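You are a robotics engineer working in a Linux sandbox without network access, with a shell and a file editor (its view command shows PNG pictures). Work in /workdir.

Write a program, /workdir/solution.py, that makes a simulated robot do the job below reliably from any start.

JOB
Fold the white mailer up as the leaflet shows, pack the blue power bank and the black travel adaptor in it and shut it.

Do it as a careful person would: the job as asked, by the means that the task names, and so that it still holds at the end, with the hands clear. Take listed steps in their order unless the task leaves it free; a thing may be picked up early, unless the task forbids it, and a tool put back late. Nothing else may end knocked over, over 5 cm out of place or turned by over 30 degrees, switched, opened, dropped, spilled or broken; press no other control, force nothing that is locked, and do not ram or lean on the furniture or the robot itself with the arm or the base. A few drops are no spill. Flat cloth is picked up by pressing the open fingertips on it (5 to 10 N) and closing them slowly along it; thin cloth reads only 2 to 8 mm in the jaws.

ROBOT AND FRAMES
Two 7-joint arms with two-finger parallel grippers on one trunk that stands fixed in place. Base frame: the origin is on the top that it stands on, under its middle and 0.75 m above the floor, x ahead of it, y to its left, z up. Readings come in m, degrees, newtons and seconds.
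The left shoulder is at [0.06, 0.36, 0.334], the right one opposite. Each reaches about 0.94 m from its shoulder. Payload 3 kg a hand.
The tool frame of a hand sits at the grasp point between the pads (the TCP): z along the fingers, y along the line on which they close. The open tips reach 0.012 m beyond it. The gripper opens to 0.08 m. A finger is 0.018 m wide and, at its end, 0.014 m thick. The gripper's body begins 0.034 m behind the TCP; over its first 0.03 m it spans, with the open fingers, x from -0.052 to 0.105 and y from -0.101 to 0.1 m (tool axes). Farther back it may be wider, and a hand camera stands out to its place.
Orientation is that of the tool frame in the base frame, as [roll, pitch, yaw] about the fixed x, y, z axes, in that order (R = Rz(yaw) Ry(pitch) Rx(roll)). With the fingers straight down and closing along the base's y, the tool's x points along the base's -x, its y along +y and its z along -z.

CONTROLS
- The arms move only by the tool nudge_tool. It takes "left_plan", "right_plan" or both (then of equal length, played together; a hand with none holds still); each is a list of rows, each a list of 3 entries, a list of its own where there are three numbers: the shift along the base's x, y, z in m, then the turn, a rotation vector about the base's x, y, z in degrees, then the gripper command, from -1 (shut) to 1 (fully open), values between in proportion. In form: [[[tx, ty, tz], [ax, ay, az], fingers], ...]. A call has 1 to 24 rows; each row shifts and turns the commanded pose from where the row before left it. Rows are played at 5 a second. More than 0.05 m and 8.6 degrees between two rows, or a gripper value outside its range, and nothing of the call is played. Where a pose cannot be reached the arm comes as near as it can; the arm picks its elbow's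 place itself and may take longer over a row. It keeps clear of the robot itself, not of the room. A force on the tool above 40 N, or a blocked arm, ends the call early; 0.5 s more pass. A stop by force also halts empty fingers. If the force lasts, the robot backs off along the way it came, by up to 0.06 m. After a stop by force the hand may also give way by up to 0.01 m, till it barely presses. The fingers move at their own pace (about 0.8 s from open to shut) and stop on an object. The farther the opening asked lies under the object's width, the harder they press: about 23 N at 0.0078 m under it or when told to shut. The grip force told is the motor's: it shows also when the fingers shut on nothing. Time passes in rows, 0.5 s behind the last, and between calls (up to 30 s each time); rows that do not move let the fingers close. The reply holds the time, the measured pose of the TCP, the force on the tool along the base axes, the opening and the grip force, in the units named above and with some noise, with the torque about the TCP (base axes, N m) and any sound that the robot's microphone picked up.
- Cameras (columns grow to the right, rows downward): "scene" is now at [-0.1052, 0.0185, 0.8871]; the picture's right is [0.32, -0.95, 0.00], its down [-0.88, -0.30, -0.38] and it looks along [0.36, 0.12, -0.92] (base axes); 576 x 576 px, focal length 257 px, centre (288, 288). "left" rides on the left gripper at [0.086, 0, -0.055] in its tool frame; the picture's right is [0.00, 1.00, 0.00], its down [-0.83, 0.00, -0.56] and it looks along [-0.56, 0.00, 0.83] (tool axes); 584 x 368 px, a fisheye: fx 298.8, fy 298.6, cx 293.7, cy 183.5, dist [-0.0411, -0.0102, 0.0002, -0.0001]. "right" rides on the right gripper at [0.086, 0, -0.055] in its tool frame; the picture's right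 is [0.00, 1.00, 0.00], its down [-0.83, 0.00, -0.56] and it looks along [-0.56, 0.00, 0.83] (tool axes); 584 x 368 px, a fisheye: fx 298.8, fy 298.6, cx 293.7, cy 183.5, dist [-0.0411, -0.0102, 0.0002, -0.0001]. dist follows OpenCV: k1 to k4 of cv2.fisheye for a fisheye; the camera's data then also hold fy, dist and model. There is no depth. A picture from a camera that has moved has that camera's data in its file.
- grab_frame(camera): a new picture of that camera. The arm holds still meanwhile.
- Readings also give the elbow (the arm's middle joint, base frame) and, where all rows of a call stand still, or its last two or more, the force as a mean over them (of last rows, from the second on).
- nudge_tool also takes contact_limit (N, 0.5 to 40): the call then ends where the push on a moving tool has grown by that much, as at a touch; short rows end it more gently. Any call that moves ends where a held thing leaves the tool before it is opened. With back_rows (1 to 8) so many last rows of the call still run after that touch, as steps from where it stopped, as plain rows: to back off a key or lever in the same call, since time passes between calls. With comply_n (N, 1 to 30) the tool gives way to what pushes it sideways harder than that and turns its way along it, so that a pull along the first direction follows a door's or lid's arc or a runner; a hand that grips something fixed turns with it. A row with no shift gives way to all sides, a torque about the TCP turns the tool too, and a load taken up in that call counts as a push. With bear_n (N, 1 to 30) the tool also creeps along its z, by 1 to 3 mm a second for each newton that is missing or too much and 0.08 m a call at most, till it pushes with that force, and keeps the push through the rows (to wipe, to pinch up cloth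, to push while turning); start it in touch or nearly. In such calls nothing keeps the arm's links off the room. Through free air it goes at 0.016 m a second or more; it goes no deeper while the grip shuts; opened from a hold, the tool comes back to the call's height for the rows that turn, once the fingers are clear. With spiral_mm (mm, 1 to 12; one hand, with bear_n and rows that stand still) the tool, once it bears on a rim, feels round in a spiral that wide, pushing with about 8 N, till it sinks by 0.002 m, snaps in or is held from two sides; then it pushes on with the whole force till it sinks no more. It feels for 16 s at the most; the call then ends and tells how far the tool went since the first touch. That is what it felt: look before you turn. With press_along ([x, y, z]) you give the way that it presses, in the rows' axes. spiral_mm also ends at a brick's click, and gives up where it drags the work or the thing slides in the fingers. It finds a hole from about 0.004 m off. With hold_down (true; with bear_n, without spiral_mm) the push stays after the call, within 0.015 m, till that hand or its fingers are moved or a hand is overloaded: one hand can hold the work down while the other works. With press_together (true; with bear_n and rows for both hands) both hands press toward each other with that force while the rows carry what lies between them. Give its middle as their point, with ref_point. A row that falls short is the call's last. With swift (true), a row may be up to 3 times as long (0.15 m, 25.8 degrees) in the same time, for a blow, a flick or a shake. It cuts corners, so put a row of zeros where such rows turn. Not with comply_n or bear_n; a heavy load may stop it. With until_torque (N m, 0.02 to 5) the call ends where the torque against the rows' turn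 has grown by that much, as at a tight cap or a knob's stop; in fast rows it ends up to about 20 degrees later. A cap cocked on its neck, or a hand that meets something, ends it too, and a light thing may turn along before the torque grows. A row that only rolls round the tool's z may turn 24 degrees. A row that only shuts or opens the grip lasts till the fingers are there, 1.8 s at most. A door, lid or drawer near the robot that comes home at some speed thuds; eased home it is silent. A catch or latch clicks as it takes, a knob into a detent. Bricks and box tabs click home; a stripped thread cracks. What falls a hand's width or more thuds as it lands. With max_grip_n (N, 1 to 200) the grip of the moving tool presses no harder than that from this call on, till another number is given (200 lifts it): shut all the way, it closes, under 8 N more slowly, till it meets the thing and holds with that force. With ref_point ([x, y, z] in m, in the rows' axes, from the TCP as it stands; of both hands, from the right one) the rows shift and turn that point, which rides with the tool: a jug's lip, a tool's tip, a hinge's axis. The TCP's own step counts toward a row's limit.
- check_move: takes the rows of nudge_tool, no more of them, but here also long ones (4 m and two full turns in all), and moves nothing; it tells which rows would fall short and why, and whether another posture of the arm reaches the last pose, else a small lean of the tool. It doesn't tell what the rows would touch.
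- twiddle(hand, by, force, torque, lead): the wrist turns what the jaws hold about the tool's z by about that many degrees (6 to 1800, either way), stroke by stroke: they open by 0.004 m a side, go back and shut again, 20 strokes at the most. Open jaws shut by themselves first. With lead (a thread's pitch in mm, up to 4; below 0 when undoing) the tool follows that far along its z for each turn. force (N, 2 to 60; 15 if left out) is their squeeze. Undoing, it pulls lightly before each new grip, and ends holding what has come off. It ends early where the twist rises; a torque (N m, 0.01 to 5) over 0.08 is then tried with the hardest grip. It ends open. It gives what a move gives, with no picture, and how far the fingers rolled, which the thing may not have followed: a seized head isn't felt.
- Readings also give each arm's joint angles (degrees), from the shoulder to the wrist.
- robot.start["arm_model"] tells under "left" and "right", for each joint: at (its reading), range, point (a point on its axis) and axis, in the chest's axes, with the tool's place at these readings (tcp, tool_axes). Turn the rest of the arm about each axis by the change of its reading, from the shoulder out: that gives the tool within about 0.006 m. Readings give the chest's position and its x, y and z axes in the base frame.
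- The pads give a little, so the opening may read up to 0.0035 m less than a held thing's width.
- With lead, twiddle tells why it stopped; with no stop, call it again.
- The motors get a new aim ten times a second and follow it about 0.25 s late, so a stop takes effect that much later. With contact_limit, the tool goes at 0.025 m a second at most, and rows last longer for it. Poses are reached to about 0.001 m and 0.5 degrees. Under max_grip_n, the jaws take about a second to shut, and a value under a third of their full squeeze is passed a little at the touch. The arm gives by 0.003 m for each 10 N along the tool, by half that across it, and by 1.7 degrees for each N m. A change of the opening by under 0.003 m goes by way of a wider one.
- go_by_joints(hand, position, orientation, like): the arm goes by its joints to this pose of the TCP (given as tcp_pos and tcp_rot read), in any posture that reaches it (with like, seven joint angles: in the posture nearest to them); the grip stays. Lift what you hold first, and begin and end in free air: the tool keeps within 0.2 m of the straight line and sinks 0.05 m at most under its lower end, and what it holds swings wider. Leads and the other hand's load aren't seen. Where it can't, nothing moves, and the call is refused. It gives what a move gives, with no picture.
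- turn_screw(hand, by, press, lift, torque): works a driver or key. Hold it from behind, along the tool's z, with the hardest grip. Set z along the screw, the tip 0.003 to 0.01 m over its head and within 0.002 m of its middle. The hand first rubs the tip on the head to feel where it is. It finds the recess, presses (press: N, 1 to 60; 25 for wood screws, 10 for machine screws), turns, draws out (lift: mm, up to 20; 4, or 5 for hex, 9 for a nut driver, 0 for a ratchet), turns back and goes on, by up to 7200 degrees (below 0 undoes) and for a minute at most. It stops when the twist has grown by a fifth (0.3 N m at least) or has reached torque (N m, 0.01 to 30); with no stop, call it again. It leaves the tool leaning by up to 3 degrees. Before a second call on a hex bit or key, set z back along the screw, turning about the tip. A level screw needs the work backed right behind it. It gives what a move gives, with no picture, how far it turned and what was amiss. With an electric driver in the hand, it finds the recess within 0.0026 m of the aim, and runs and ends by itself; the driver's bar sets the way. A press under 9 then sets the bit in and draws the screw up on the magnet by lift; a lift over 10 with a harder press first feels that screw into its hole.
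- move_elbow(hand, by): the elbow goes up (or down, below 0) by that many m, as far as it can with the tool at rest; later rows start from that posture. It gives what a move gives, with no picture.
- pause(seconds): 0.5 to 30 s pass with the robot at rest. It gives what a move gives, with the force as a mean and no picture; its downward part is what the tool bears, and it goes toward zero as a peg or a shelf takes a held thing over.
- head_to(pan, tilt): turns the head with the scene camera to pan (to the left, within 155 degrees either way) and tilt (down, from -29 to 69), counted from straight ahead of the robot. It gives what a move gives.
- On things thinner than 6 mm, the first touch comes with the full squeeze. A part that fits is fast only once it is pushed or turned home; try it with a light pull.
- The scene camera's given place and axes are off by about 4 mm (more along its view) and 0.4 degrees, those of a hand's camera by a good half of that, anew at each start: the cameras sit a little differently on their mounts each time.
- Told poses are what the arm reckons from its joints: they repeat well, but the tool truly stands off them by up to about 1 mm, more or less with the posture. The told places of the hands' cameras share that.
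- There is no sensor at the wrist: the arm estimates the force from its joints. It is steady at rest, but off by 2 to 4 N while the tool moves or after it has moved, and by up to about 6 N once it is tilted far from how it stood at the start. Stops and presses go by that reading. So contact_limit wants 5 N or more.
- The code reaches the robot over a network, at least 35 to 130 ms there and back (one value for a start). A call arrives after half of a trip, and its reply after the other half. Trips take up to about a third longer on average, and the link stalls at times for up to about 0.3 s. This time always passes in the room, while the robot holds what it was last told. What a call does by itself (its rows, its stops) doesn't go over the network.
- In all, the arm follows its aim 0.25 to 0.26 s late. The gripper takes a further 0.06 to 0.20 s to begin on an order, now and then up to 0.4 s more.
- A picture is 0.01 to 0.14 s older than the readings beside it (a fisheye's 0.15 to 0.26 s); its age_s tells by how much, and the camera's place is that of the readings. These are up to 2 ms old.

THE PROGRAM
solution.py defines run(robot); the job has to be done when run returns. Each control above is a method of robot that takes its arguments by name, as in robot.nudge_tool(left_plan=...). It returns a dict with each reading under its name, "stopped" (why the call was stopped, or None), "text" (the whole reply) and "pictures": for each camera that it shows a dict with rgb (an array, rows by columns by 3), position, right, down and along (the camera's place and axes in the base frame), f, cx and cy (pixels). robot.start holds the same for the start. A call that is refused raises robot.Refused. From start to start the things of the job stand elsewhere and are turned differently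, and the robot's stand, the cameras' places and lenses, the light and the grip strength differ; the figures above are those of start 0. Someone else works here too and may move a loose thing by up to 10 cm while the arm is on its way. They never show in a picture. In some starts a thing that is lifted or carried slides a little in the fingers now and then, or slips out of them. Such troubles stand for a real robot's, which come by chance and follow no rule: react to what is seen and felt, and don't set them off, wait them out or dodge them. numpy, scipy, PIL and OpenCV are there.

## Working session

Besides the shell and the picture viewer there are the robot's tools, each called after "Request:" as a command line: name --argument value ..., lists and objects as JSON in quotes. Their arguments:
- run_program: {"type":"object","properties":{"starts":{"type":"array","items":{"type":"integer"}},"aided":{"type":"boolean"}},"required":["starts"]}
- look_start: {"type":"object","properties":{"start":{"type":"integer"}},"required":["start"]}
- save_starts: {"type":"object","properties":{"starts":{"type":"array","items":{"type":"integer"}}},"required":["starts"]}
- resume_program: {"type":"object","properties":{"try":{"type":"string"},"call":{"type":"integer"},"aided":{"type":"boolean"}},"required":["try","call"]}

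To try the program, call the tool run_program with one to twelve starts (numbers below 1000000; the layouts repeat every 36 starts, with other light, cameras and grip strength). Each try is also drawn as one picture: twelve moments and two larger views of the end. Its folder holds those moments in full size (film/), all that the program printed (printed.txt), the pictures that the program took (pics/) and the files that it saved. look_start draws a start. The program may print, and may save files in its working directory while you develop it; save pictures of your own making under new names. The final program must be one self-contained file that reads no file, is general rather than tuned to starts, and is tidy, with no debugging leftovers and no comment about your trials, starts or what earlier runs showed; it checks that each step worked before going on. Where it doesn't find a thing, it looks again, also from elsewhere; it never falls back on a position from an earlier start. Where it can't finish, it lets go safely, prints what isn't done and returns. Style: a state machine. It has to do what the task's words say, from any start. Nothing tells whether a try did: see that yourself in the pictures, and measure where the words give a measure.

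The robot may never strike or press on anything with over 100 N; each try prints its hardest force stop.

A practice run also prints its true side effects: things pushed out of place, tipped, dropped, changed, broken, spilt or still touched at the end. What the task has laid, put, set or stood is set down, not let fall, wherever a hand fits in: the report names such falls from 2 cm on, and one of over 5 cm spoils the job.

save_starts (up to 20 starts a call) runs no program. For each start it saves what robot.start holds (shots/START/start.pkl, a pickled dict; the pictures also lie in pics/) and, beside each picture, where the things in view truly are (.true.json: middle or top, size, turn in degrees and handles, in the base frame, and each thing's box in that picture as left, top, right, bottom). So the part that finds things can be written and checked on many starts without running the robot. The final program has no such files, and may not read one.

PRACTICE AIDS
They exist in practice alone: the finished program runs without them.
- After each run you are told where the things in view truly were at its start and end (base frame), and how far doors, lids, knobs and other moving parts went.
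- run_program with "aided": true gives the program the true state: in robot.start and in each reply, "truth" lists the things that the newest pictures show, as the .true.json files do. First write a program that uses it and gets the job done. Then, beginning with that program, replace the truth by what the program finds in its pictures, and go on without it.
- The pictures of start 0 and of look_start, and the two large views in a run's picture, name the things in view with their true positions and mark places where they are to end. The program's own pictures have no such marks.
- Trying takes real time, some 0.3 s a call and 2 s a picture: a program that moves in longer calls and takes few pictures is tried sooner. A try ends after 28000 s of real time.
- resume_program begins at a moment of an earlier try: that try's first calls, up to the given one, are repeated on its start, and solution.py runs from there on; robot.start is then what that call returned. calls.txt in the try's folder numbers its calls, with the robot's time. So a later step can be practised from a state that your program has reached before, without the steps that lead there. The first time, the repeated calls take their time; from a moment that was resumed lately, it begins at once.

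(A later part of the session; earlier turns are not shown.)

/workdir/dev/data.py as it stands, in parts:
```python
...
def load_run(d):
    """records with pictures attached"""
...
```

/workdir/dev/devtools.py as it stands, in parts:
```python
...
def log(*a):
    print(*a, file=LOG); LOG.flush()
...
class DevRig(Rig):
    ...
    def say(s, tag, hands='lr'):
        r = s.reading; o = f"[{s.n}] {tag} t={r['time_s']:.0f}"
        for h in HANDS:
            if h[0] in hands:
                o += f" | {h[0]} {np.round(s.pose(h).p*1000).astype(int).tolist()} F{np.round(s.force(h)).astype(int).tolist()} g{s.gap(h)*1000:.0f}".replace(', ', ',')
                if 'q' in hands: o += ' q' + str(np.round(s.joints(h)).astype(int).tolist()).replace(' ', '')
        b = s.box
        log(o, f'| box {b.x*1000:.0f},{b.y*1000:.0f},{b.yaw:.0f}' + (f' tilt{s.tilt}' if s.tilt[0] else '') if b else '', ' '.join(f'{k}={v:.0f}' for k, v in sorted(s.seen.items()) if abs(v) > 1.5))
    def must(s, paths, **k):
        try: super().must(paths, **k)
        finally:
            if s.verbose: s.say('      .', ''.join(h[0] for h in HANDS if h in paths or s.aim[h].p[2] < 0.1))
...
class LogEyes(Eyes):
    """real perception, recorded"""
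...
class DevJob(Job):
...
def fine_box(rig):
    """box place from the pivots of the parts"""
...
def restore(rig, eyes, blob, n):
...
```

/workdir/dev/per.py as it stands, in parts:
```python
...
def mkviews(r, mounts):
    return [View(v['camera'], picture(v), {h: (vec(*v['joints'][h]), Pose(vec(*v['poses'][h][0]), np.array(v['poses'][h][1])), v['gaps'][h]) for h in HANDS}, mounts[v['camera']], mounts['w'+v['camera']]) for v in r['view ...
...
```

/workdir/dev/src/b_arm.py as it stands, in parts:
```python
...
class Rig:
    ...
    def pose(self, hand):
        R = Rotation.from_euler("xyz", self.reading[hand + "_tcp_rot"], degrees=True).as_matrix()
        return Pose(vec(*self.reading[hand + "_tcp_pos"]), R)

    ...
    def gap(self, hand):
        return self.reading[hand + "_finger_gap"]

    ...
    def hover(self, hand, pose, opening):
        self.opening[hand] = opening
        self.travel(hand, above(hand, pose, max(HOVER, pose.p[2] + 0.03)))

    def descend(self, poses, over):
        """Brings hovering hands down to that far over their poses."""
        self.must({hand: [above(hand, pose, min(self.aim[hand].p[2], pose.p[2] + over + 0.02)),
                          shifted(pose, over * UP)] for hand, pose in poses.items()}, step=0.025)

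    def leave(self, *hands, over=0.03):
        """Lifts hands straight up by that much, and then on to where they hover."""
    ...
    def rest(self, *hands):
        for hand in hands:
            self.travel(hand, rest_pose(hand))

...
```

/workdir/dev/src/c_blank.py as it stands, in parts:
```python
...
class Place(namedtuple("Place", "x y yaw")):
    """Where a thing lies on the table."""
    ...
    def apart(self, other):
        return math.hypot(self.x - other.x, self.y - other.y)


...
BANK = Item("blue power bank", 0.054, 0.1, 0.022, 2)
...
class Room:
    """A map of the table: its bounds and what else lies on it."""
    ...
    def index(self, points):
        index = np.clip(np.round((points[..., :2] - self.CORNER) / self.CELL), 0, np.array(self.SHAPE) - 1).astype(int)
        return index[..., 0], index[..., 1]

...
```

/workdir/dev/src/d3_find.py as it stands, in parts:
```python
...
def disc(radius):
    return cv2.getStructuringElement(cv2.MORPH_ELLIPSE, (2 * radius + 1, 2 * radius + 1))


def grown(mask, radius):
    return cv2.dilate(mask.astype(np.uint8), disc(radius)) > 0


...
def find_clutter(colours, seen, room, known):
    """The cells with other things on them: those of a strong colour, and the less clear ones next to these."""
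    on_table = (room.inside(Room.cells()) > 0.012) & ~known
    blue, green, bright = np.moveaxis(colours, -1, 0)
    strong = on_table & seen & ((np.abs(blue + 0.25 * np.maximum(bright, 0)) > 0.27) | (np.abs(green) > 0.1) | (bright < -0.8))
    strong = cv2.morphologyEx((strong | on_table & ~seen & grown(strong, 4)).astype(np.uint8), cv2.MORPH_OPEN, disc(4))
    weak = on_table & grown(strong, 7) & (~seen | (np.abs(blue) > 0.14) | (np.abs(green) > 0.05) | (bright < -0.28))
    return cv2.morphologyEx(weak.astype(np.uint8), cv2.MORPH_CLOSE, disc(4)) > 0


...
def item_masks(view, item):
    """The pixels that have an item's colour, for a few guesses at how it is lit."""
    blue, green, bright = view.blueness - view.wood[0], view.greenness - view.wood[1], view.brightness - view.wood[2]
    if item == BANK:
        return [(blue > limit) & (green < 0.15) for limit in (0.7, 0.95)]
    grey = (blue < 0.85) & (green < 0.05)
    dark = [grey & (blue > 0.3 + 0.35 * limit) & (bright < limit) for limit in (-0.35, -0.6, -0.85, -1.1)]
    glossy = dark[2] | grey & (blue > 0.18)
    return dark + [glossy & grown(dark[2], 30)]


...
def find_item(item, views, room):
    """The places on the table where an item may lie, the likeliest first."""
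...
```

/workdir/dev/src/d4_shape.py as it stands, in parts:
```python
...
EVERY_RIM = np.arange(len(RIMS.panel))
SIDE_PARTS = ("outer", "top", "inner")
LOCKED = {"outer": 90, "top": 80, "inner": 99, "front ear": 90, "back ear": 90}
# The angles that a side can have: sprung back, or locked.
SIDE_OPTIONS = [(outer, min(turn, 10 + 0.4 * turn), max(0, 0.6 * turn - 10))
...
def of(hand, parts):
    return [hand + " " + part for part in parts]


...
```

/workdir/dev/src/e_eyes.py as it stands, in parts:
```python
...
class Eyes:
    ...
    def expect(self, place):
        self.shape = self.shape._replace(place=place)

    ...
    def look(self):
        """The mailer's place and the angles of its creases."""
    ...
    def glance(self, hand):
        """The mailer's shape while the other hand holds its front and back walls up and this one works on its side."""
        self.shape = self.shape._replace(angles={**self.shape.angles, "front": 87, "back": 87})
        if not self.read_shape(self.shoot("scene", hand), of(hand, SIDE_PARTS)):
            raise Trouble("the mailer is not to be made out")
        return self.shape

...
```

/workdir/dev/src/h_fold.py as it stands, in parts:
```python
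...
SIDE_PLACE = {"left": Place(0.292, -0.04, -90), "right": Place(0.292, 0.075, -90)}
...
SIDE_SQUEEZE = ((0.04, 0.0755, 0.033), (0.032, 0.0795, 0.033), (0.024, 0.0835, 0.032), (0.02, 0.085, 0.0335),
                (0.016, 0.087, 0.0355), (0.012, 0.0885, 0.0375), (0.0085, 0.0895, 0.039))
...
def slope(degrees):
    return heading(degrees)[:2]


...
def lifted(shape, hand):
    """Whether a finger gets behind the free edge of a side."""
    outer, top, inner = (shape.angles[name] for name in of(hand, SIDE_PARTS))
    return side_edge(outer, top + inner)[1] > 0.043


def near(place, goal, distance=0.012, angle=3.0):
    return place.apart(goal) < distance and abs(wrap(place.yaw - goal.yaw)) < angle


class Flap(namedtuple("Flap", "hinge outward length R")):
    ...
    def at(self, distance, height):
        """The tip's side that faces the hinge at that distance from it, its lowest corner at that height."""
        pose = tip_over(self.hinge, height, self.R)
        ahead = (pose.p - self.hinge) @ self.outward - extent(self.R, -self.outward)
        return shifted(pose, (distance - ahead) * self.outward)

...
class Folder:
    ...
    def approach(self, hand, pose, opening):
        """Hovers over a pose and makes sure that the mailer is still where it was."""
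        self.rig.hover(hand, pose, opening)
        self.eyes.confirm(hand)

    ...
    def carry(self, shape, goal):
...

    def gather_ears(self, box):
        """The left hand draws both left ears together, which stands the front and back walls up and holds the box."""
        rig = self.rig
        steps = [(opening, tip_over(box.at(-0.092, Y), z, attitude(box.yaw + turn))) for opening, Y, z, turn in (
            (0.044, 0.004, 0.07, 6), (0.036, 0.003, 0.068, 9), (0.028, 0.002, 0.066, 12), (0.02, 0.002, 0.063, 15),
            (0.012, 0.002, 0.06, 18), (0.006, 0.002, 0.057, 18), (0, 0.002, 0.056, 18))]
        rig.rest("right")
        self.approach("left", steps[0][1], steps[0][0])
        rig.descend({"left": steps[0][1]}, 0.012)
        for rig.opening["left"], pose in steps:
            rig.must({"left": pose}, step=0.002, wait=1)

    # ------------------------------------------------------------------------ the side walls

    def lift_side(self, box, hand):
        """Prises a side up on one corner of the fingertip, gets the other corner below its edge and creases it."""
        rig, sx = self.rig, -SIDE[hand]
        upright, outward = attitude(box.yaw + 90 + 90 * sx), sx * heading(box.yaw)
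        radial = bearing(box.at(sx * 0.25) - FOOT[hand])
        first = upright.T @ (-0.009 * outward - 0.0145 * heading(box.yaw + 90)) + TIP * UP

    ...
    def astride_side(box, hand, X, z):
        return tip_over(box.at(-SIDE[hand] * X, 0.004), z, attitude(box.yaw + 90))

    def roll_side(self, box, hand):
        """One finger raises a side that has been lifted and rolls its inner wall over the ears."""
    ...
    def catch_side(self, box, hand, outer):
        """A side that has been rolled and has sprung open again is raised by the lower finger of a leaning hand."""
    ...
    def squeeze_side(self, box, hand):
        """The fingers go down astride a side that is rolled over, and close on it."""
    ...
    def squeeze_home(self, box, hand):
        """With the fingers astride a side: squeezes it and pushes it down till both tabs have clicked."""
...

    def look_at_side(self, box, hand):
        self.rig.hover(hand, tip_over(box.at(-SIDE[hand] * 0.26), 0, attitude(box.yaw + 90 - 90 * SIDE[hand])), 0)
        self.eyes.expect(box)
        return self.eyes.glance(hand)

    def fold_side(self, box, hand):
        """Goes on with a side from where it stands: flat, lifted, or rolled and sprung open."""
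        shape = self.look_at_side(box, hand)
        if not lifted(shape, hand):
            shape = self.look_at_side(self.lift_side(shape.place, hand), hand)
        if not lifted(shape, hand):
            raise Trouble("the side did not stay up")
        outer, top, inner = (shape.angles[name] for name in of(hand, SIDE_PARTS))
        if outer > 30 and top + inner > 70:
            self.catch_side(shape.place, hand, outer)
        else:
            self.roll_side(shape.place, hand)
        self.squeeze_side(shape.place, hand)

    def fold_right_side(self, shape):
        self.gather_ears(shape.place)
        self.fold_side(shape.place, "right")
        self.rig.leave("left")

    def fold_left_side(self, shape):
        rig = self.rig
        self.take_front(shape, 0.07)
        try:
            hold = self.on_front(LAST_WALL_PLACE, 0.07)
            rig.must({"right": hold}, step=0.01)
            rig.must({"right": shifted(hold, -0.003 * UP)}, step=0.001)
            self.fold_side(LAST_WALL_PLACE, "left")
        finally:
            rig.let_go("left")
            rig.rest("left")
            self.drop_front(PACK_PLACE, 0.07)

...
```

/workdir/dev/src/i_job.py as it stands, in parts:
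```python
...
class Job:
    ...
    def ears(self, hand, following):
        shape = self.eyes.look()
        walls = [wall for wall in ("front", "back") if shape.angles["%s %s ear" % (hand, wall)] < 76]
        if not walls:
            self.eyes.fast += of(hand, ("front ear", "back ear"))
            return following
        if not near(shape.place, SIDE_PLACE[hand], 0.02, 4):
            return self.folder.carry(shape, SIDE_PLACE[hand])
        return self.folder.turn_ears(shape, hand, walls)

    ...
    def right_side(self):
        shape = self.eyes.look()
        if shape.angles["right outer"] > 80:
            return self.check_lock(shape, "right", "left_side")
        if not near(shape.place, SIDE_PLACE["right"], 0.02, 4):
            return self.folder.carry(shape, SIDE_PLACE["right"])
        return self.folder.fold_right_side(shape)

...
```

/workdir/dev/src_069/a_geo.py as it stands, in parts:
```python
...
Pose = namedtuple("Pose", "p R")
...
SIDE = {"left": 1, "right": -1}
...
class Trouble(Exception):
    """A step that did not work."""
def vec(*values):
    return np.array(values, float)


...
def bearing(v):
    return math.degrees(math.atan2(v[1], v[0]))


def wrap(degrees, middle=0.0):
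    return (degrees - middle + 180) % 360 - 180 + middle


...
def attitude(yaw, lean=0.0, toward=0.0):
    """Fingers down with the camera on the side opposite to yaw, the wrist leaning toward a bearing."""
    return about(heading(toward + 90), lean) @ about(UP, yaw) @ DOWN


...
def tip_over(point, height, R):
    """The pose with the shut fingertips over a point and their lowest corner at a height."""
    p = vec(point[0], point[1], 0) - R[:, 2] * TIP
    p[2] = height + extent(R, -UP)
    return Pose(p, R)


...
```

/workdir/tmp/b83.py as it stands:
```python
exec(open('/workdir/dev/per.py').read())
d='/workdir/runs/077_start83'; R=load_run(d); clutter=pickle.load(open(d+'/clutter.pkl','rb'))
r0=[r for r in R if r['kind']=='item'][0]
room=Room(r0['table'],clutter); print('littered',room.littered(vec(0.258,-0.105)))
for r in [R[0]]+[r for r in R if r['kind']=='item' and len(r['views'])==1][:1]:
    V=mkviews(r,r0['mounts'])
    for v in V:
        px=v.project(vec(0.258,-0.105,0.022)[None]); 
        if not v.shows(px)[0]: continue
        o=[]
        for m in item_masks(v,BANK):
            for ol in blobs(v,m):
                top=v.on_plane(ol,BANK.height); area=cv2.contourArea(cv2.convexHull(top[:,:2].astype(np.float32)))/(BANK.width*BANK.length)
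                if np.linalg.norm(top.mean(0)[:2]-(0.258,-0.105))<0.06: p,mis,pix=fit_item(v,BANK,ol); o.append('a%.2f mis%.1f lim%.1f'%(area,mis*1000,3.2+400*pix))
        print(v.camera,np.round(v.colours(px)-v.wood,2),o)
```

```bash
cd /workdir; cat > tmp/cl.py <<'EOF'
import pickle,glob,cv2,numpy as np
for d in sorted(glob.glob('runs/07[27]_start*')+glob.glob('runs/069_*')):
    try: c=pickle.load(open(d+'/clutter.pkl','rb'))
    except Exception: continue
    n,lab,st,cen=cv2.connectedComponentsWithStats(c.astype(np.uint8))
    print(d[-11:],[(int(st[i,4]),round(cen[i,1]*0.01-0.6,2),round(cen[i,0]*0.01-1.2,2)) for i in range(1,n)])
EOF
python3 tmp/cl.py; python3 tmp/b83.py; cat dev/off.py
```

```text
069_start36 [(3118, np.float64(-0.28), np.float64(-0.01)), (700, np.float64(-0.02), np.float64(0.82))]
069_start37 [(710, np.float64(0.31), np.float64(-0.82)), (2975, np.float64(0.58), np.float64(-0.0))]
069_start39 [(863, np.float64(0.3), np.float64(-0.43)), (3328, np.float64(0.56), np.float64(0.43))]
069_start41 [(3027, np.float64(-0.26), np.float64(-0.1)), (886, np.float64(0.0), np.float64(0.72))]
069_start45 [(842, np.float64(0.29), np.float64(-0.44)), (2982, np.float64(0.59), np.float64(0.38)), (1, np.float64(0.46), np.float64(0.96))]
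069_start48 [(3241, np.float64(-0.27), np.float64(-0.03)), (796, np.float64(-0.01), np.float64(0.81))]
069_start52 [(3091, np.float64(-0.28), np.float64(0.09)), (814, np.float64(-0.01), np.float64(0.93))]
069_start55 [(3236, np.float64(-0.32), np.float64(0.04)), (729, np.float64(-0.07), np.float64(0.88))]
069_start60 [(827, np.float64(0.28), np.float64(-0.44)), (3276, np.float64(0.56), np.float64(0.42))]
069_start62 [(2987, np.float64(-0.28), np.float64(-0.12)), (808, np.float64(0.02), np.float64(0.7))]
069_start63 [(866, np.float64(0.29), np.float64(-0.44)), (3045, np.float64(0.58), np.float64(0.4))]
069_start65 [(3184, np.float64(-0.26), np.float64(0.08)), (992, np.float64(0.0), np.float64(0.94))]
072_start36 [(3128, np.float64(-0.28), np.float64(-0.01)), (745, np.float64(-0.02), np.float64(0.82))]
072_start38 [(3162, np.float64(-0.27), np.float64(0.02)), (792, np.float64(0.01), np.float64(0.87))]
072_start40 [(3184, np.float64(-0.28), np.float64(-0.02)), (852, np.float64(0.0), np.float64(0.83))]
072_start41 [(3015, np.float64(-0.26), np.float64(-0.1)), (902, np.float64(0.0), np.float64(0.72))]
072_start43 [(3113, np.float64(-0.29), np.float64(-0.01)), (763, np.float64(-0.03), np.float64(0.82))]
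072_start45 [(872, np.float64(0.29), np.float64(-0.44)), (2955, np.float64(0.59), np.float64(0.38))]
072_start46 [(3204, np.float64(-0.25), np.float64(-0.01)), (733, np.float64(-0.03), np.float64(0.83))]
072_start48 [(3247, np.float64(-0.27), np.float64(-0.03)), (791, np.float64(-0.02), np.float64(0.82))]
072_start52 [(3112, np.float64(-0.28), np.float64(0.09)), (850, np.float64(-0.0), np.float64(0.94))]
072_start55 [(3239, np.float64(-0.32), np.float64(0.04)), (729, np.float64(-0.07), np.float64(0.88))]
072_start57 [(3366, np.float64(-0.32), np.float64(0.04)), (767, np.float64(-0.08), np.float64(0.88))]
072_start60 [(829, np.float64(0.28), np.float64(-0.44)), (3283, np.float64(0.56), np.float64(0.42))]
077_start78 [(3210, np.float64(-0.27), np.float64(-0.02)), (812, np.float64(-0.01), np.float64(0.82))]
077_start80 [(3185, np.float64(-0.27), np.float64(-0.03)), (763, np.float64(-0.0), np.float64(0.83)), (115, np.float64(0.24), np.float64(-0.16))]
077_start83 [(3185, np.float64(-0.28), np.float64(0.06)), (926, np.float64(0.0), np.float64(0.93)), (103, np.float64(0.25), np.float64(-0.11))]
077_start85 [(3229, np.float64(-0.27), np.float64(-0.02)), (963, np.float64(0.01), np.float64(0.84))]
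077_start86 [(3329, np.float64(-0.26), np.float64(-0.02)), (857, np.float64(-0.01), np.float64(0.83))]
077_start87 [(2626, np.float64(-0.27), np.float64(0.15)), (992, np.float64(-0.02), np.float64(0.85))]
077_start89 [(3388, np.float64(-0.32), np.float64(-0.03)), (759, np.float64(-0.1), np.float64(0.84))]
077_start90 [(3021, np.float64(-0.33), np.float64(-0.04)), (664, np.float64(-0.07), np.float64(0.76)), (1, np.float64(-0.21), np.float64(0.92)), (1, np.float64(-0.1), np.float64(0.01))]
077_start92 [(3166, np.float64(-0.27), np.float64(-0.03)), (743, np.float64(-0.01), np.float64(0.81))]
077_start94 [(3121, np.float64(-0.27), np.float64(-0.02)), (798, np.float64(0.0), np.float64(0.82))]
077_start95 [(3070, np.float64(-0.26), np.float64(0.14)), (937, np.float64(-0.03), np.float64(0.93))]
077_start97 [(3154, np.float64(-0.26), np.float64(-0.22)), (1075, np.float64(0.0), np.float64(0.62))]
littered 1
scene [[ 0.81 -0.16  0.22]] ['a0.84 mis3.5 lim4.8']
scene [[ 0.65 -0.13  0.42]] ['a0.48 mis8.5 lim4.8']
scene [[ 0.65 -0.12  0.44]] ['a0.51 mis7.3 lim4.8']
left [[ 1.88 -0.06 -0.24]] ['a1.19 mis2.0 lim4.0', 'a1.10 mis2.7 lim4.0']
right [[ 0.91 -0.18  0.23]] ['a0.92 mis5.6 lim3.8', 'a0.76 mis7.5 lim3.8']
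left [[ 1.75 -0.11 -0.38]] ['a0.96 mis1.5 lim3.4', 'a0.92 mis1.9 lim3.4']
import glob
src=''.join(open(f).read() for f in sorted(glob.glob('/workdir/dev/src/*.py')))
exec(src)
np.set_printoptions(precision=3, suppress=True, linewidth=200)
def rep(hand, pose, other=None):
    q=posture(hand,pose)
    if q is None: return 'none'
    oq=REST_POSTURE[OTHER[hand]] if other is None else posture(OTHER[hand],other)
    own=balls(hand,q)
    return 'q%s self%.0f post%.0f oth%.0f'%(str(np.round(q).astype(int).tolist()).replace(' ',''),1000*gap_between(own[WRIST_BALLS], own[:3*BALLS_EACH]),1000*gap_between(own,POST),1000*gap_between(own,balls(OTHER[hand],oq)) if oq is not None else -999)
```

```bash
cd /workdir; python3 - <<'EOF'
import re
p='dev/src/d3_find.py'; s=open(p).read()
s=s.replace('''    """The cells with other things on them: those of a strong colour, and the less clear ones next to these."""''','''    """The cells under things larger than the items: those of a strong colour, and the less clear ones next to these."""''')
s=s.replace('''    return cv2.morphologyEx(weak.astype(np.uint8), cv2.MORPH_CLOSE, disc(4)) > 0
''','''    patches = cv2.connectedComponents(cv2.morphologyEx(weak.astype(np.uint8), cv2.MORPH_CLOSE, disc(4)))[1]
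    return (patches > 0) & (np.bincount(patches.ravel())[patches] > 250)
''')
s=s.replace('''        return [(blue > limit) & (green < 0.15) for limit in (0.7, 0.95)]
''','''        vivid = [(blue > limit) & (green < 0.15) for limit in (0.7, 0.95)]
        return vivid + [(blue > 0.45) & (green < 0.15) & grown(vivid[0], 12)]
''')
open(p,'w').write(s)

p='dev/src/h_fold.py'; s=open(p).read()
old=s[s.index('    def gather_ears'):s.index('    # ------------------------------------------------------------------------ the side walls')]
new='''    def gather_ears(self, shape):
        """The left hand draws both left ears together, which stands the front and back walls up and holds the box."""
        rig, box = self.rig, shape.place
        X = -0.09 - 0.047 * np.mean([slope(shape.angles[ear])[0] for ear in of("left", EARS)])
        steps = [(opening, tip_over(box.at(X, Y), z, attitude(box.yaw + turn))) for opening, Y, z, turn in (
            (0.044, 0.004, 0.07, 6), (0.036, 0.003, 0.068, 9), (0.028, 0.002, 0.066, 12), (0.02, 0.002, 0.063, 15),
            (0.012, 0.002, 0.06, 18), (0.006, 0.002, 0.057, 18), (0, 0.002, 0.056, 18))]
        rig.rest("right")
        self.approach("left", steps[0][1], steps[0][0])
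        rig.descend({"left": steps[0][1]}, 0.012)
        for rig.opening["left"], pose in steps:
            rig.must({"left": pose}, step=0.002, wait=1)

'''
s=s.replace(old,new)
old=s[s.index('    def look_at_side'):s.index('    def fold_left_side')]
new='''    def look_at_side(self, box, hand):
        """Makes sure that the other hand still stands on the left ears or pinches the front wall, and looks."""
        rig = self.rig
        rig.hover(hand, tip_over(box.at(-SIDE[hand] * 0.26), 0, attitude(box.yaw + 90 - 90 * SIDE[hand])), 0)
        if rig.pose("left").p[2] - rig.aim["left"].p[2] < 0.0027 if hand == "right" else rig.gap("right") < 0.0012:
            raise Trouble("the mailer has slipped from the hand that holds it")
        self.eyes.expect(box)
        return self.eyes.glance(hand)

    def fold_side(self, box, hand):
        """Goes on with a side from where it stands (flat, lifted, or rolled and sprung open) till it stays up."""
        for _ in range(4):
            shape = self.look_at_side(box, hand)
            box, (outer, top, inner) = shape.place, (shape.angles[name] for name in of(hand, SIDE_PARTS))
            if outer > 80:
                return
            if not lifted(shape, hand):
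                box = self.lift_side(box, hand)
                continue
            if outer > 30 and top + inner > 70:
                self.catch_side(box, hand, outer)
            else:
                self.roll_side(box, hand)
            self.squeeze_side(box, hand)
            if self.rig.clicks >= 2:
                return

    def fold_right_side(self, shape):
        self.gather_ears(shape)
        self.fold_side(shape.place, "right")
        self.rig.leave("left")

'''
s=s.replace(old,new)
open(p,'w').write(s)

p='dev/src/d4_shape.py'; s=open(p).read()
s=s.replace('''SIDE_PARTS = ("outer", "top", "inner")
''','''SIDE_PARTS = ("outer", "top", "inner")
EARS = ("front ear", "back ear")
''')
open(p,'w').write(s)

p='dev/src/i_job.py'; s=open(p).read()
s=s.replace('''of(hand, ("front ear", "back ear"))''','of(hand, EARS)')
s=s.replace('''        if not near(shape.place, SIDE_PLACE["right"], 0.02, 4):
            return self.folder.carry(shape, SIDE_PLACE["right"])
        return self.folder.fold_right''','''        if not near(shape.place, SIDE_PLACE["right"], 0.02, 4) or shape.place.x > SIDE_PLACE["right"].x + 0.006:
            return self.folder.carry(shape, SIDE_PLACE["right"])
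        return self.folder.fold_right''')
open(p,'w').write(s)
EOF
cat > tmp/sq_head.py <<'EOF'
def lean_pose(box, hand, X, z, lean):
    return tip_over(box.at(-SIDE[hand] * X, 0.004), z, attitude(box.yaw + 90, lean, box.yaw + 90 + 90 * SIDE[hand]))
def setup(robot, blob, n):
    rig = DevRig(robot); eyes = LogEyes(rig); restore(rig, eyes, blob, n); job = DevJob(rig, eyes)
    rig.aim['left'] = Pose(vec(*rig.aim['left'].p[:2], 0.0684), rig.aim['left'].R); rig.opening['right'] = 0.048; rig.opening['left'] = 0
    P = rig.aim['right']; yaw = bearing(-P.R[:, 0]) - 90; box = Place(*Place(*P.p[:2], yaw).at(-0.0715, -0.004)[:2], yaw)
    log('box', box, 'true', fine_box(rig), 'left grip', rig.reading['left_grip_force']); rig.verbose = True
    return rig, eyes, job, box
EOF
cat > tmp/sq_a.py <<'EOF'
def experiment(robot):
    rig, eyes, job, box = setup(robot, BLOB, 460); f = job.folder; hand = 'right'
    rig.must({hand: f.astride_side(box, hand, 0.0715, 0.033)}, step=0.005)
    rig.clicks = 0
    for rig.opening[hand], X, z in SIDE_SQUEEZE:
        rig.must({hand: f.astride_side(box, hand, X, z)}, step=0.002, wait=1 if rig.opening[hand] > 0.022 else 2); log('grip', rig.reading['right_grip_force'])
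    rig.opening[hand] = 0
    for lean in (0, 2, 4, 6, 3, 0):
        rig.must({hand: lean_pose(box, hand, 0.0895, 0.039, lean)}, step=0.002, wait=2); log('lean', lean, 'grip', rig.reading['right_grip_force'], 'gap', rig.gap(hand))
    f.squeeze_home(box, hand); rig.look(); rig.say('end')
EOF
cat > dev/mk.py <<'EOF'
"""mk.py RUN CALL FILES...: builds an experiment with BLOB = the last snapshot before that call"""
import sys, pickle, zlib, base64, os
S = pickle.load(open('/workdir/runs/%s/snaps.pkl' % sys.argv[1], 'rb')); k = max(k for k in S if k <= int(sys.argv[2]))
open('/workdir/tmp/blob.py', 'w').write('BLOB = %r\n' % base64.b64encode(zlib.compress(pickle.dumps(S[k]))))
os.system('/workdir/dev/build.sh /workdir/tmp/blob.py ' + ' '.join(sys.argv[3:])); print(k, S[k]['state'])
EOF
python3 dev/mk.py 077_start89 460 tmp/sq_head.py tmp/sq_a.py; python3 tmp/b83.py
```

```text
420 right_side
littered 1
scene [[ 0.81 -0.16  0.22]] ['a0.84 mis3.5 lim4.8', 'a1.05 mis1.8 lim4.8']
scene [[ 0.65 -0.13  0.42]] ['a0.48 mis8.5 lim4.8', 'a0.95 mis2.2 lim4.8']
scene [[ 0.65 -0.12  0.44]] ['a0.51 mis7.3 lim4.8', 'a0.97 mis2.5 lim4.8']
left [[ 1.88 -0.06 -0.24]] ['a1.19 mis2.0 lim4.0', 'a1.10 mis2.7 lim4.0', 'a1.29 mis1.3 lim4.0']
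right [[ 0.91 -0.18  0.23]] ['a0.92 mis5.6 lim3.8', 'a0.76 mis7.5 lim3.8', 'a1.11 mis1.1 lim3.8']
left [[ 1.75 -0.11 -0.38]] ['a0.96 mis1.5 lim3.4', 'a0.92 mis1.9 lim3.4', 'a0.98 mis1.1 lim3.4']
```

```bash
cd /workdir; cat > tmp/reg_item.py <<'EOF'
exec(open('/workdir/dev/per.py').read())
import sys,glob
for d in sorted(sum((glob.glob('/workdir/runs/%s_start*'%k) for k in sys.argv[1:]),[])):
    R=load_run(d); clutter=pickle.load(open(d+'/clutter.pkl','rb')); out=[]
    P=cv2.connectedComponents(clutter.astype(np.uint8))[1]; clutter=(P>0)&(np.bincount(P.ravel())[P]>250)
    later=[r for r in R if r['table']]
    for r in R:
        if r['kind'] in ('item','room','blank') and all(v['path'] for v in r['views']) and r.get('item',BANK.name)==BANK.name and (r['kind']!='blank' or len(r['views'])==1):
            t=r['things'].get(BANK.name)
            if not t: continue
            m=r['mounts'] if r['kind']!='room' else [q for q in later if q['n']>r['n']][0]['mounts']
            V=mkviews(r,m); F=[p for p in find_item(BANK,V,Room(later[0]['table'],clutter)) if p.x>-0.13]; T=Place(*t['centre'][:2],t['yaw'])
            wrong=[p for p in F if p.apart(T)>0.02]
            if r['kind']=='blank': out.append('b'+('-' if not F else '%.0f'%(1000*F[0].apart(T)))+'!'*bool(wrong))
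            else: out.append(r['kind'][0].upper()+('-' if not F else '%.1f/%.1f'%(1000*F[0].apart(T),wrap(2*(F[0].yaw-T.yaw))/2))+('!(%.2f,%.2f)'%wrong[0][:2] if wrong else ''))
    print(d[-11:],' '.join(out),flush=True)
EOF
nohup python3 tmp/reg_item.py 072 077 > tmp/reg_item.txt 2>&1 &
```

```text
(no output)
```

Request:
resume_program --try "077_start89" --call 460 --aided true

```text
start 89: the program ran to its end; ended at 917 s after 47 calls; force stops 0; side effects: post box left front ear is still touched; post box left back ear is still touched; picture: runs/078_start89/film.png
truly, at the start (base frame, m): white mailer middle [0.185, 0.176, 0.002], turned 80.0 degrees; blue power bank middle [0.2, -0.174, 0.011], turned 21.0 degrees; white mailer inside top [0.181, 0.177, 0.003], turned 80.0 degrees; black travel adaptor middle [0.27, 0.541, 0.013], turned -163.0 degrees; white mailer right inner wall middle [0.22, 0.382, 0.002], turned to 0.0 degrees (shut 90.0, open 0.0); white mailer right front ear middle [0.3, 0.276, 0.002], turned to -0.0 degrees (shut 90.0, open 0.0); white mailer front wall middle [0.281, 0.16, 0.002], turned to 0.0 degrees (shut 90.0, open 0.0); white mailer right wall top middle [0.213, 0.344, 0.002], turned to 0.0 degrees (shut 90.0, open 0.0); white mailer left front ear middle [0.26, 0.044, 0.002], turned to -0.0 degrees (shut 90.0, open 0.0); white mailer right outer wall middle [0.206, 0.305, 0.002], turned to 0.0 degrees (shut 90.0, open 0.0)
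truly, at the end (base frame, m): white mailer middle [0.298, 0.077, 0.002], turned -87.0 degrees; white mailer inside top [0.302, 0.077, 0.003], turned -87.0 degrees; black travel adaptor middle [0.27, 0.541, 0.013], turned -163.0 degrees; white mailer left back ear middle [0.327, 0.168, 0.036], turned to 89.6 degrees (shut 90.0, open 0.0); white mailer left front ear middle [0.261, 0.164, 0.036], turned to 91.7 degrees (shut 90.0, open 0.0); white mailer left outer wall middle [0.292, 0.206, 0.002], turned to 0.4 degrees (shut 90.0, open 0.0); white mailer back wall middle [0.359, 0.079, 0.038], turned to 91.3 degrees (shut 90.0, open 0.0); white mailer front wall middle [0.237, 0.074, 0.038], turned to 91.1 degrees (shut 90.0, open 0.0); white mailer left lid wing middle [0.407, 0.165, 0.114], turned to 86.3 degrees (shut 90.0, open 0.0); white mailer right inner wall middle [0.302, -0.026, 0.074], turned to 61.7 degrees (shut 90.0, open 0.0); white mailer right lid wing middle [0.414, -0.002, 0.114], turned to 86.7 degrees (shut 90.0, open 0.0); white mailer left inner wall middle [0.289, 0.285, 0.003], turned to -0.0 degrees (shut 90.0, open 0.0); white mailer right wall top middle [0.304, -0.061, 0.062], turned to 52.9 degrees (shut 90.0, open 0.0); white mailer lid middle [0.416, 0.082, 0.087], turned to -79.4 degrees (shut 90.0, open 0.0); white mailer right back ear middle [0.335, -0.013, 0.036], turned to 88.1 degrees (shut 90.0, open 0.0); white mailer right front ear middle [0.269, -0.016, 0.037], turned to 87.8 degrees (shut 90.0, open 0.0)
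truly, parts that move: white mailer right inner wall turns from 90 (shut) to 0 (open) degrees: 0 at the start, -0.1 to 117.5 on the way, 61.7 at the end; white mailer right front ear turns from 90 (shut) to 0 (open) degrees: -0 at the start, -9.6 to 147.1 on the way, 87.8 at the end; white mailer front wall turns from 90 (shut) to 0 (open) degrees: 0 at the start, -0.3 to 139.7 on the way, 91.1 at the end; white mailer right wall top turns from 90 (shut) to 0 (open) degrees: 0 at the start, -0.1 to 99.1 on the way, 52.9 at the end; white mailer left front ear turns from 90 (shut) to 0 (open) degrees: -0 at the start, -11.4 to 147.4 on the way, 91.7 at the end; white mailer right outer wall turns from 90 (shut) to 0 (open) degrees: 0 at the start, -0.4 to 90.3 on the way, 51 at the end; white mailer left inner wall turns from 90 (shut) to 0 (open) degrees: 0 at the start, 0 to 0 on the way, -0 at the end; white mailer left wall top turns from 90 (shut) to 0 (open) degrees: 0 at the start, 0 to 1 on the way, 0.8 at the end
```

```bash
cd /workdir; cut -c1-220 runs/078_start89/log.txt | sed -E 's/ +\. / /; s/lw=[0-9]+ //; s/ rw=[0-9]+//'; cat tmp/reg_item.txt
```

```text
box Place(x=np.float64(0.29838502091705105), y=np.float64(0.07585747029364148), yaw=-87.5) true Place(x=np.float64(0.29719999999999996), y=np.float64(0.07500000000000001), yaw=-87.43679618081379) left grip 18.6
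[461] t=854 | l [295,166,72] F[-1,0,16] g0 | r [305,5,46] F[2,1,0] g48 | box 297,75,-87 B=90 F=90 lbe=88 lfe=88 rbe=90 rfe=90 ri=37 ro=90 rt=99
[462] t=856 | l [295,166,72] F[-2,-1,15] g0 | r [306,1,46] F[0,1,2] g40 | box 297,76,-88 B=91 F=90 lbe=89 lfe=90 rbe=90 rfe=90 ri=45 ro=90 rt=99
grip 1.2
[463] t=857 | l [295,166,72] F[-1,-1,15] g0 | r [305,-2,46] F[0,3,-1] g31 | box 297,76,-88 B=91 F=90 lbe=89 lfe=90 rbe=90 rfe=90 ri=54 ro=90 rt=99
grip 1.2
   [464] nudge_tool stopped in row 4 (right hand): the held thing left the tool; the commanded pose is now the measured one 
[466] t=862 | l [296,164,72] F[-2,-2,17] g0 | r [306,-6,44] F[-2,2,2] g24 | box 297,76,-88 B=91 F=90 lbe=90 lfe=91 rbe=90 rfe=90 ri=62 ro=90 rt=99
grip 1.2
[467] t=863 | l [296,164,72] F[-2,-2,17] g0 | r [306,-7,46] F[0,4,-1] g22 | box 297,76,-88 B=91 F=90 lbe=90 lfe=91 rbe=90 rfe=90 ri=65 ro=89 rt=97
grip 5.5
[468] t=864 | l [296,164,72] F[-1,-2,17] g0 | r [306,-9,48] F[0,6,-2] g20 | box 298,75,-88 tilt(1, 0.002) B=91 F=90 lbe=89 lfe=90 rbe=90 rfe=90 ri=75 ro=89 rt=90
grip 11.2
[469] t=866 | l [296,164,72] F[-1,-1,18] g0 | r [306,-12,50] F[-1,4,-1] g17 | box 298,74,-88 tilt(1, 0.003) B=91 F=90 lbe=89 lfe=89 rbe=90 rfe=90 ri=89 ro=89 rt=80
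grip 12.5
[470] t=868 | l [296,164,72] F[-2,-1,17] g0 | r [306,-14,51] F[0,-1,-1] g13 | box 298,74,-88 tilt(1, 0.003) B=91 F=90 lbe=88 lfe=89 rbe=90 rfe=90 ri=103 ro=90 rt=71
grip 12.1
[471] t=870 | l [296,164,72] F[-1,-1,16] g0 | r [306,-14,50] F[0,-5,-1] g9 | box 298,75,-88 tilt(1, 0.003) B=91 F=90 lbe=89 lfe=90 rbe=90 rfe=90 ri=109 ro=90 rt=71
lean 0 grip 24.2 gap 0.0091
[472] t=871 | l [296,165,72] F[-1,-1,16] g0 | r [306,-14,51] F[-1,-3,-4] g9 | box 298,75,-88 tilt(1, 0.003) B=91 F=90 lbe=89 lfe=90 rbe=90 rfe=90 ri=111 ro=90 rt=69
lean 2 grip 24.1 gap 0.0092
[473] t=872 | l [296,165,72] F[-1,-1,17] g0 | r [306,-14,52] F[1,2,-3] g10 | box 298,75,-88 tilt(1, 0.003) B=91 F=90 lbe=89 lfe=90 rbe=90 rfe=90 ri=114 ro=90 rt=66
lean 4 grip 24.2 gap 0.0098
[474] t=874 | l [296,164,72] F[-1,-1,16] g0 | r [306,-14,52] F[1,1,-4] g10 | box 298,75,-88 tilt(1, 0.003) B=91 F=90 lbe=89 lfe=90 rbe=90 rfe=90 ri=118 ro=90 rt=62
lean 6 grip 24.1 gap 0.0104
[475] t=875 | l [296,164,72] F[-1,-1,16] g0 | r [306,-14,51] F[0,-2,-3] g10 | box 298,74,-88 tilt(1, 0.003) B=91 F=90 lbe=89 lfe=90 rbe=90 rfe=90 ri=113 ro=90 rt=67
lean 3 grip 24.5 gap 0.0097
[476] t=876 | l [296,164,72] F[0,-1,15] g0 | r [306,-14,51] F[0,-5,0] g9 | box 298,75,-88 tilt(1, 0.003) B=91 F=90 lbe=89 lfe=90 rbe=90 rfe=90 ri=111 ro=90 rt=69
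lean 0 grip 23.7 gap 0.0091
[477] t=878 | l [296,164,72] F[-1,0,15] g0 | r [306,-13,51] F[1,2,-1] g15 | box 298,75,-88 B=91 F=90 lbe=88 lfe=90 rbe=90 rfe=90 ri=102 ro=90 rt=72
[478] t=880 | l [296,164,72] F[-1,1,15] g0 | r [306,-13,51] F[0,-3,0] g13 | box 298,74,-88 tilt(1, 0.002) B=91 F=91 lbe=88 lfe=90 rbe=90 rfe=90 ri=103 ro=90 rt=71
[484] t=887 | l [296,164,72] F[0,0,16] g0 | r [306,-13,51] F[1,-1,-2] g14 | box 298,75,-88 B=91 F=91 lbe=88 lfe=89 rbe=90 rfe=90 ri=105 ro=90 rt=70
[485] t=889 | l [296,165,72] F[-1,0,15] g0 | r [306,-14,52] F[0,-7,1] g10 | box 298,75,-88 B=91 F=91 lbe=88 lfe=89 rbe=90 rfe=90 ri=110 ro=90 rt=69
[491] t=897 | l [296,164,72] F[0,-1,16] g0 | r [306,-13,51] F[1,3,-2] g15 | box 298,76,-88 B=91 F=91 lbe=90 lfe=91 rbe=90 rfe=90 ri=104 ro=90 rt=71
[492] t=898 | l [296,164,72] F[0,-1,16] g0 | r [306,-13,51] F[1,-3,0] g9 | box 298,76,-88 B=91 F=91 lbe=90 lfe=91 rbe=90 rfe=90 ri=111 ro=90 rt=69
[498] t=906 | l [296,164,72] F[-1,-1,16] g0 | r [306,-13,50] F[1,1,-1] g14 | box 298,76,-87 B=91 F=91 lbe=90 lfe=92 rbe=90 rfe=90 ri=107 ro=90 rt=69
[499] t=908 | l [296,164,72] F[-1,0,16] g0 | r [306,-13,51] F[1,-2,-2] g9 | box 298,76,-87 B=91 F=91 lbe=90 lfe=92 rbe=90 rfe=90 ri=111 ro=90 rt=69
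[506] t=917 | l [296,164,72] F[1,-2,15] g0 | r [305,-12,200] F[0,0,0] g30 | box 298,77,-87 B=91 F=91 L=-79 lbe=90 lfe=92 rbe=88 ri=62 rt=53
[507] end t=917 | l [296,164,72] F[1,-2,15] g0 | r [305,-12,200] F[0,0,0] g30 | box 298,77,-87 B=91 F=91 L=-79 T=59 lfe=92 rbe=88 rfe=88 ri=62 ro=51 rt=53
072_start36 R0.4/-0.5 I0.7/-0.5 I0.6/0.0 b- b- b- b- b- b- b- b- b- b- b- b- I0.9/0.0
072_start38 R1.2/0.5 I2.3/1.0 I0.7/0.0 b- b- b- b- b- b- b- b- b- b- b- b- b- b- I1.4/0.0
072_start40 R2.4/1.0 I1.8/0.5 I1.1/1.0 b- b- b- b- b- b- b- b- b- b- b- b- b- I2.1/0.5
072_start41 R0.4/-0.5 I0.6/-1.0 I1.8/-0.5 b- b- b- b- b- b- b- b- b- I0.5/-0.5
072_start43 R0.7/-1.0 I2.3/-0.5 I1.6/0.5 b- b- b- b- b- b- b- b- b- b- b- b- b- I0.8/0.5
072_start45 R1.7/0.5 b- b- b- b- b- b- b- I0.6/-0.5 I0.7/-0.5 I0.8/-0.5
072_start46 R2.4/1.5 I2.7/-1.0 I0.9/0.0 b- b- b- b- b- b- b- b- b- b- b- b- b- b- b- b- b- b- b- b- I2.0/0.0
072_start48 R3.4/1.5 I2.4/1.0 I0.8/0.0 b4 b2 b2 b2 b3 b3 b3 b3 b3 b2 b3 I0.4/0.5
072_start52 R0.5/-1.5 I1.2/0.0 I0.8/0.5 b- b- b- b- b- b- b- b- b- b- b- b- b- b- b- b- I1.4/0.5
072_start55 R0.9/0.5 I0.7/-0.5 I0.5/-1.0 b- b- b- b- b- b- b- I1.2/-0.5
072_start57 R0.1/2.5 I0.4/1.0 I0.9/-0.5 b- b- b- b- b- b- b- b- b- b- b- b- b- b- I0.8/-0.5
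072_start60 R0.7/0.5 b- b- b- b- b- b- b- b- b- I0.9/-0.5 I0.3/-0.5 I- I0.7/0.5 I0.9/0.5
077_start78 R0.3/0.5 I0.8/0.5 I1.6/1.0 b5 b- b5 b5 b- b5 b5 b5 b5 b5 b5 b5 b5 b- I0.7/1.0
077_start80 R7.2/-1.0 I3.6/3.5 I3.7/3.5 I2.9/4.0 I2.4/3.0 I2.4/-5.0 I1.5/0.5 I2.5/0.5 b- b- b- b- b- b- b- b- b- b- b- b- b- b- b- b- b-
077_start83 R0.9/0.5 I3.8/0.0 I3.8/0.5 I0.7/0.5 I1.8/0.5 I3.9/0.5 I3.7/0.0 I3.7/-0.5 I4.0/0.0 I0.6/0.5 I2.1/0.5 I3.8/0.0 I3.9/0.0 I0.7/0.5 I1.3/1.5 I3.9/0.0 I3.7/-0.5 I3.9/0.0 I3.7/-0.5 I1.0/0.5 I2.3/0.0 I3.7/-0.5 I3.8/0.0 I1.0/0.5 I2.4/1.5 I3.9/0.0 I3.7/-0.5 I3.7/-0.5 I3.8/0.0 I0.8/0.5 I1.8/1.0 I3.8/0.0 I3.8/0.0 I3.8/0.0 I3.8/0.0 I0.6/0.5 I1.2/1.5 I3.9/0.0 I3.8/0.0 I3.8/0.0 I3.8/0.0 I0.9/0.5 I2.4/1.5 I3.9/0.5 I3.9/0.0 I3.7/-0.5 I3.9/0.0 I0.9/0.5 I1.6/1.0 I3.8/0.5 I3.8/0.0 I3.8/0.0 I3.9/0.0 I0.9/1.0 I1.8/1.0 I3.9/0.0 I3.8/0.0 I3.8/0.0 I3.8/0.5 I0.8/0.5 I2.1/1.0 I3.9/0.0 I3.8/0.0 I4.0/0.0 I3.8/0.0 I0.9/0.5 I1.8/1.0 I3.7/-0.5 I3.7/-0.5
077_start85 R0.8/-0.5 I0.7/-0.5 I1.2/0.0 b- b- b- b- b- b- b- b- b- b- b- b- b- b- b- I1.3/0.0
077_start86 R0.4/-1.5 I0.7/-1.0 I0.1/-1.0 b- b- b- b- b- b- b- b- b- b- I2.2/-0.5
077_start87 R1.4/0.5 I1.3/-0.5 I0.8/0.5 b- b- b- b- b- b- b- b- b- b- b- b- b- b- I1.7/0.5
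077_start89 R0.8/-1.0 I2.5/-0.5 I1.3/0.0 b- b- b- b- b- b- b- b- b- b- b- b- b- b-
077_start90 R0.4/-0.5 I1.1/0.0 I2.7/0.0 I1.0/-0.5 b- b- b- b- b- b- b- b- b- I1.3/0.5
077_start92 R0.7/-1.0 I1.1/-0.5 I1.5/1.0 b- b- b- b- b- b- b- b- b- b- b- I0.6/0.5
077_start94 R3.0/-0.5 I1.5/0.0 I0.9/0.5 b- b- b- b- b- b- b- b- b- b- b- b- b- b- I1.2/0.5
077_start95 R1.5/2.0 I0.8/-0.5 I0.5/1.0 b1 b1 b1 b1 b1 b1 b1 b1 b1 b1 b1 b1 b1 b1 b1 I0.7/0.5
077_start97 R0.5/0.5 b- b- b- b- b- b- b- b- b- b- I0.8/0.5 I1.0/-0.5 I0.4/-0.5
```

```bash
cd /workdir; cat > tmp/sq_b.py <<'EOF'
def experiment(robot):
    rig, eyes, job, box = setup(robot, BLOB, 460); f = job.folder; hand = 'right'
    rig.must({hand: f.astride_side(box, hand, 0.0715, 0.033)}, step=0.005)
    rig.clicks = 0
    for rig.opening[hand], X, z in SIDE_SQUEEZE:
        rig.must({hand: f.astride_side(box, hand, X, z)}, step=0.002, wait=1 if rig.opening[hand] > 0.022 else 2)
    rig.opening[hand] = 0
    for lean in (0, -2, -4, -6, -8, -4, 0):
        rig.must({hand: Pose(f.astride_side(box, hand, 0.0895, 0.039).p, lean_pose(box, hand, 0.0895, 0.039, lean).R)}, step=0.002, wait=2); log('lean', lean, 'grip', rig.reading['right_grip_force'], 'gap', rig.gap(hand))
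    f.squeeze_home(box, hand); rig.look(); rig.say('end')
EOF
python3 dev/mk.py 077_start89 460 tmp/sq_head.py tmp/sq_b.py; cat > dev/sl.sh <<'EOF'
#!/bin/bash
cut -c1-${2:-220} /workdir/runs/$1/log.txt | sed -E 's/ +\. / /; s/lw=[0-9]+ //; s/ rw=[0-9]+//'
EOF
chmod +x dev/sl.sh; grep -n "item" runs/077_start80/log.txt | head -20
```

```text
420 right_side
4:  item blue  None None 
5:  item black 0.206,0.621,142 err 3.4,-2.1,-2.0 
7:  item blue  None None 
8:  item blue  None None 
9:  item blue  None None 
10:  item blue  0.243,-0.157,92 err 0.1,-2.4,2.5 
11:  item blue  0.207,-0.212,85 err 2.2,1.4,-5.0 
14:  item blue  0.205,-0.215,90 err 0.2,-1.6,0.5 
19:  item blue  0.280,0.778,152 err -1.6,-1.6,0.5 
```

Request:
resume_program --try "077_start89" --call 460 --aided true

```text
start 89: the program ran to its end; ended at 882 s after 21 calls; force stops 0; side effects: post box left front ear is still touched; post box left back ear is still touched; picture: runs/079_start89/film.png
truly, at the start (base frame, m): white mailer middle [0.185, 0.176, 0.002], turned 80.0 degrees; blue power bank middle [0.2, -0.174, 0.011], turned 21.0 degrees; white mailer inside top [0.181, 0.177, 0.003], turned 80.0 degrees; black travel adaptor middle [0.27, 0.541, 0.013], turned -163.0 degrees; white mailer right inner wall middle [0.22, 0.382, 0.002], turned to 0.0 degrees (shut 90.0, open 0.0); white mailer right front ear middle [0.3, 0.276, 0.002], turned to -0.0 degrees (shut 90.0, open 0.0); white mailer front wall middle [0.281, 0.16, 0.002], turned to 0.0 degrees (shut 90.0, open 0.0); white mailer right wall top middle [0.213, 0.344, 0.002], turned to 0.0 degrees (shut 90.0, open 0.0); white mailer left front ear middle [0.26, 0.044, 0.002], turned to -0.0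 degrees (shut 90.0, open 0.0); white mailer right outer wall middle [0.206, 0.305, 0.002], turned to 0.0 degrees (shut 90.0, open 0.0)
truly, at the end (base frame, m): white mailer middle [0.298, 0.075, 0.002], turned -88.0 degrees; white mailer inside top [0.302, 0.075, 0.003], turned -88.0 degrees; black travel adaptor middle [0.27, 0.541, 0.013], turned -163.0 degrees; white mailer left back ear middle [0.327, 0.167, 0.036], turned to 88.0 degrees (shut 90.0, open 0.0); white mailer left front ear middle [0.261, 0.164, 0.036], turned to 89.2 degrees (shut 90.0, open 0.0); white mailer left outer wall middle [0.292, 0.205, 0.002], turned to 0.6 degrees (shut 90.0, open 0.0); white mailer left wall top middle [0.291, 0.245, 0.002], turned to 0.9 degrees (shut 90.0, open 0.0); white mailer back wall middle [0.358, 0.077, 0.038], turned to 91.0 degrees (shut 90.0, open 0.0); white mailer front wall middle [0.237, 0.072, 0.038], turned to 90.6 degrees (shut 90.0, open 0.0); white mailer left lid wing middle [0.408, 0.163, 0.113], turned to 86.4 degrees (shut 90.0, open 0.0); white mailer right wall top middle [0.301, -0.015, 0.075], turned to 79.5 degrees (shut 90.0, open 0.0); white mailer left inner wall middle [0.289, 0.284, 0.003], turned to -0.0 degrees (shut 90.0, open 0.0); white mailer right lid wing middle [0.414, -0.004, 0.113], turned to 86.8 degrees (shut 90.0, open 0.0); white mailer lid middle [0.416, 0.08, 0.087], turned to -79.4 degrees (shut 90.0, open 0.0); white mailer right inner wall middle [0.301, -0.012, 0.04], turned to 99.8 degrees (shut 90.0, open 0.0); white mailer right outer wall middle [0.302, -0.019, 0.038], turned to 89.7 degrees (shut 90.0, open 0.0)
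truly, parts that move: white mailer right inner wall turns from 90 (shut) to 0 (open) degrees: 0 at the start, 0 to 109.1 on the way, 99.8 at the end; white mailer right front ear turns from 90 (shut) to 0 (open) degrees: -0 at the start, -0 to 90 on the way, 89.6 at the end; white mailer front wall turns from 90 (shut) to 0 (open) degrees: 0 at the start, 0 to 90.6 on the way, 90.6 at the end; white mailer right wall top turns from 90 (shut) to 0 (open) degrees: 0 at the start, 0 to 99.1 on the way, 79.5 at the end; white mailer left front ear turns from 90 (shut) to 0 (open) degrees: -0 at the start, -0 to 90.7 on the way, 89.2 at the end; white mailer right outer wall turns from 90 (shut) to 0 (open) degrees: 0 at the start, 0 to 90.3 on the way, 89.7 at the end; white mailer left back ear turns from 90 (shut) to 0 (open) degrees: 87.8 at the start, 87.7 to 90.2 on the way, 88 at the end; white mailer right back ear turns from 90 (shut) to 0 (open) degrees: 89.6 at the start, 89.5 to 90 on the way, 89.6 at the end
```

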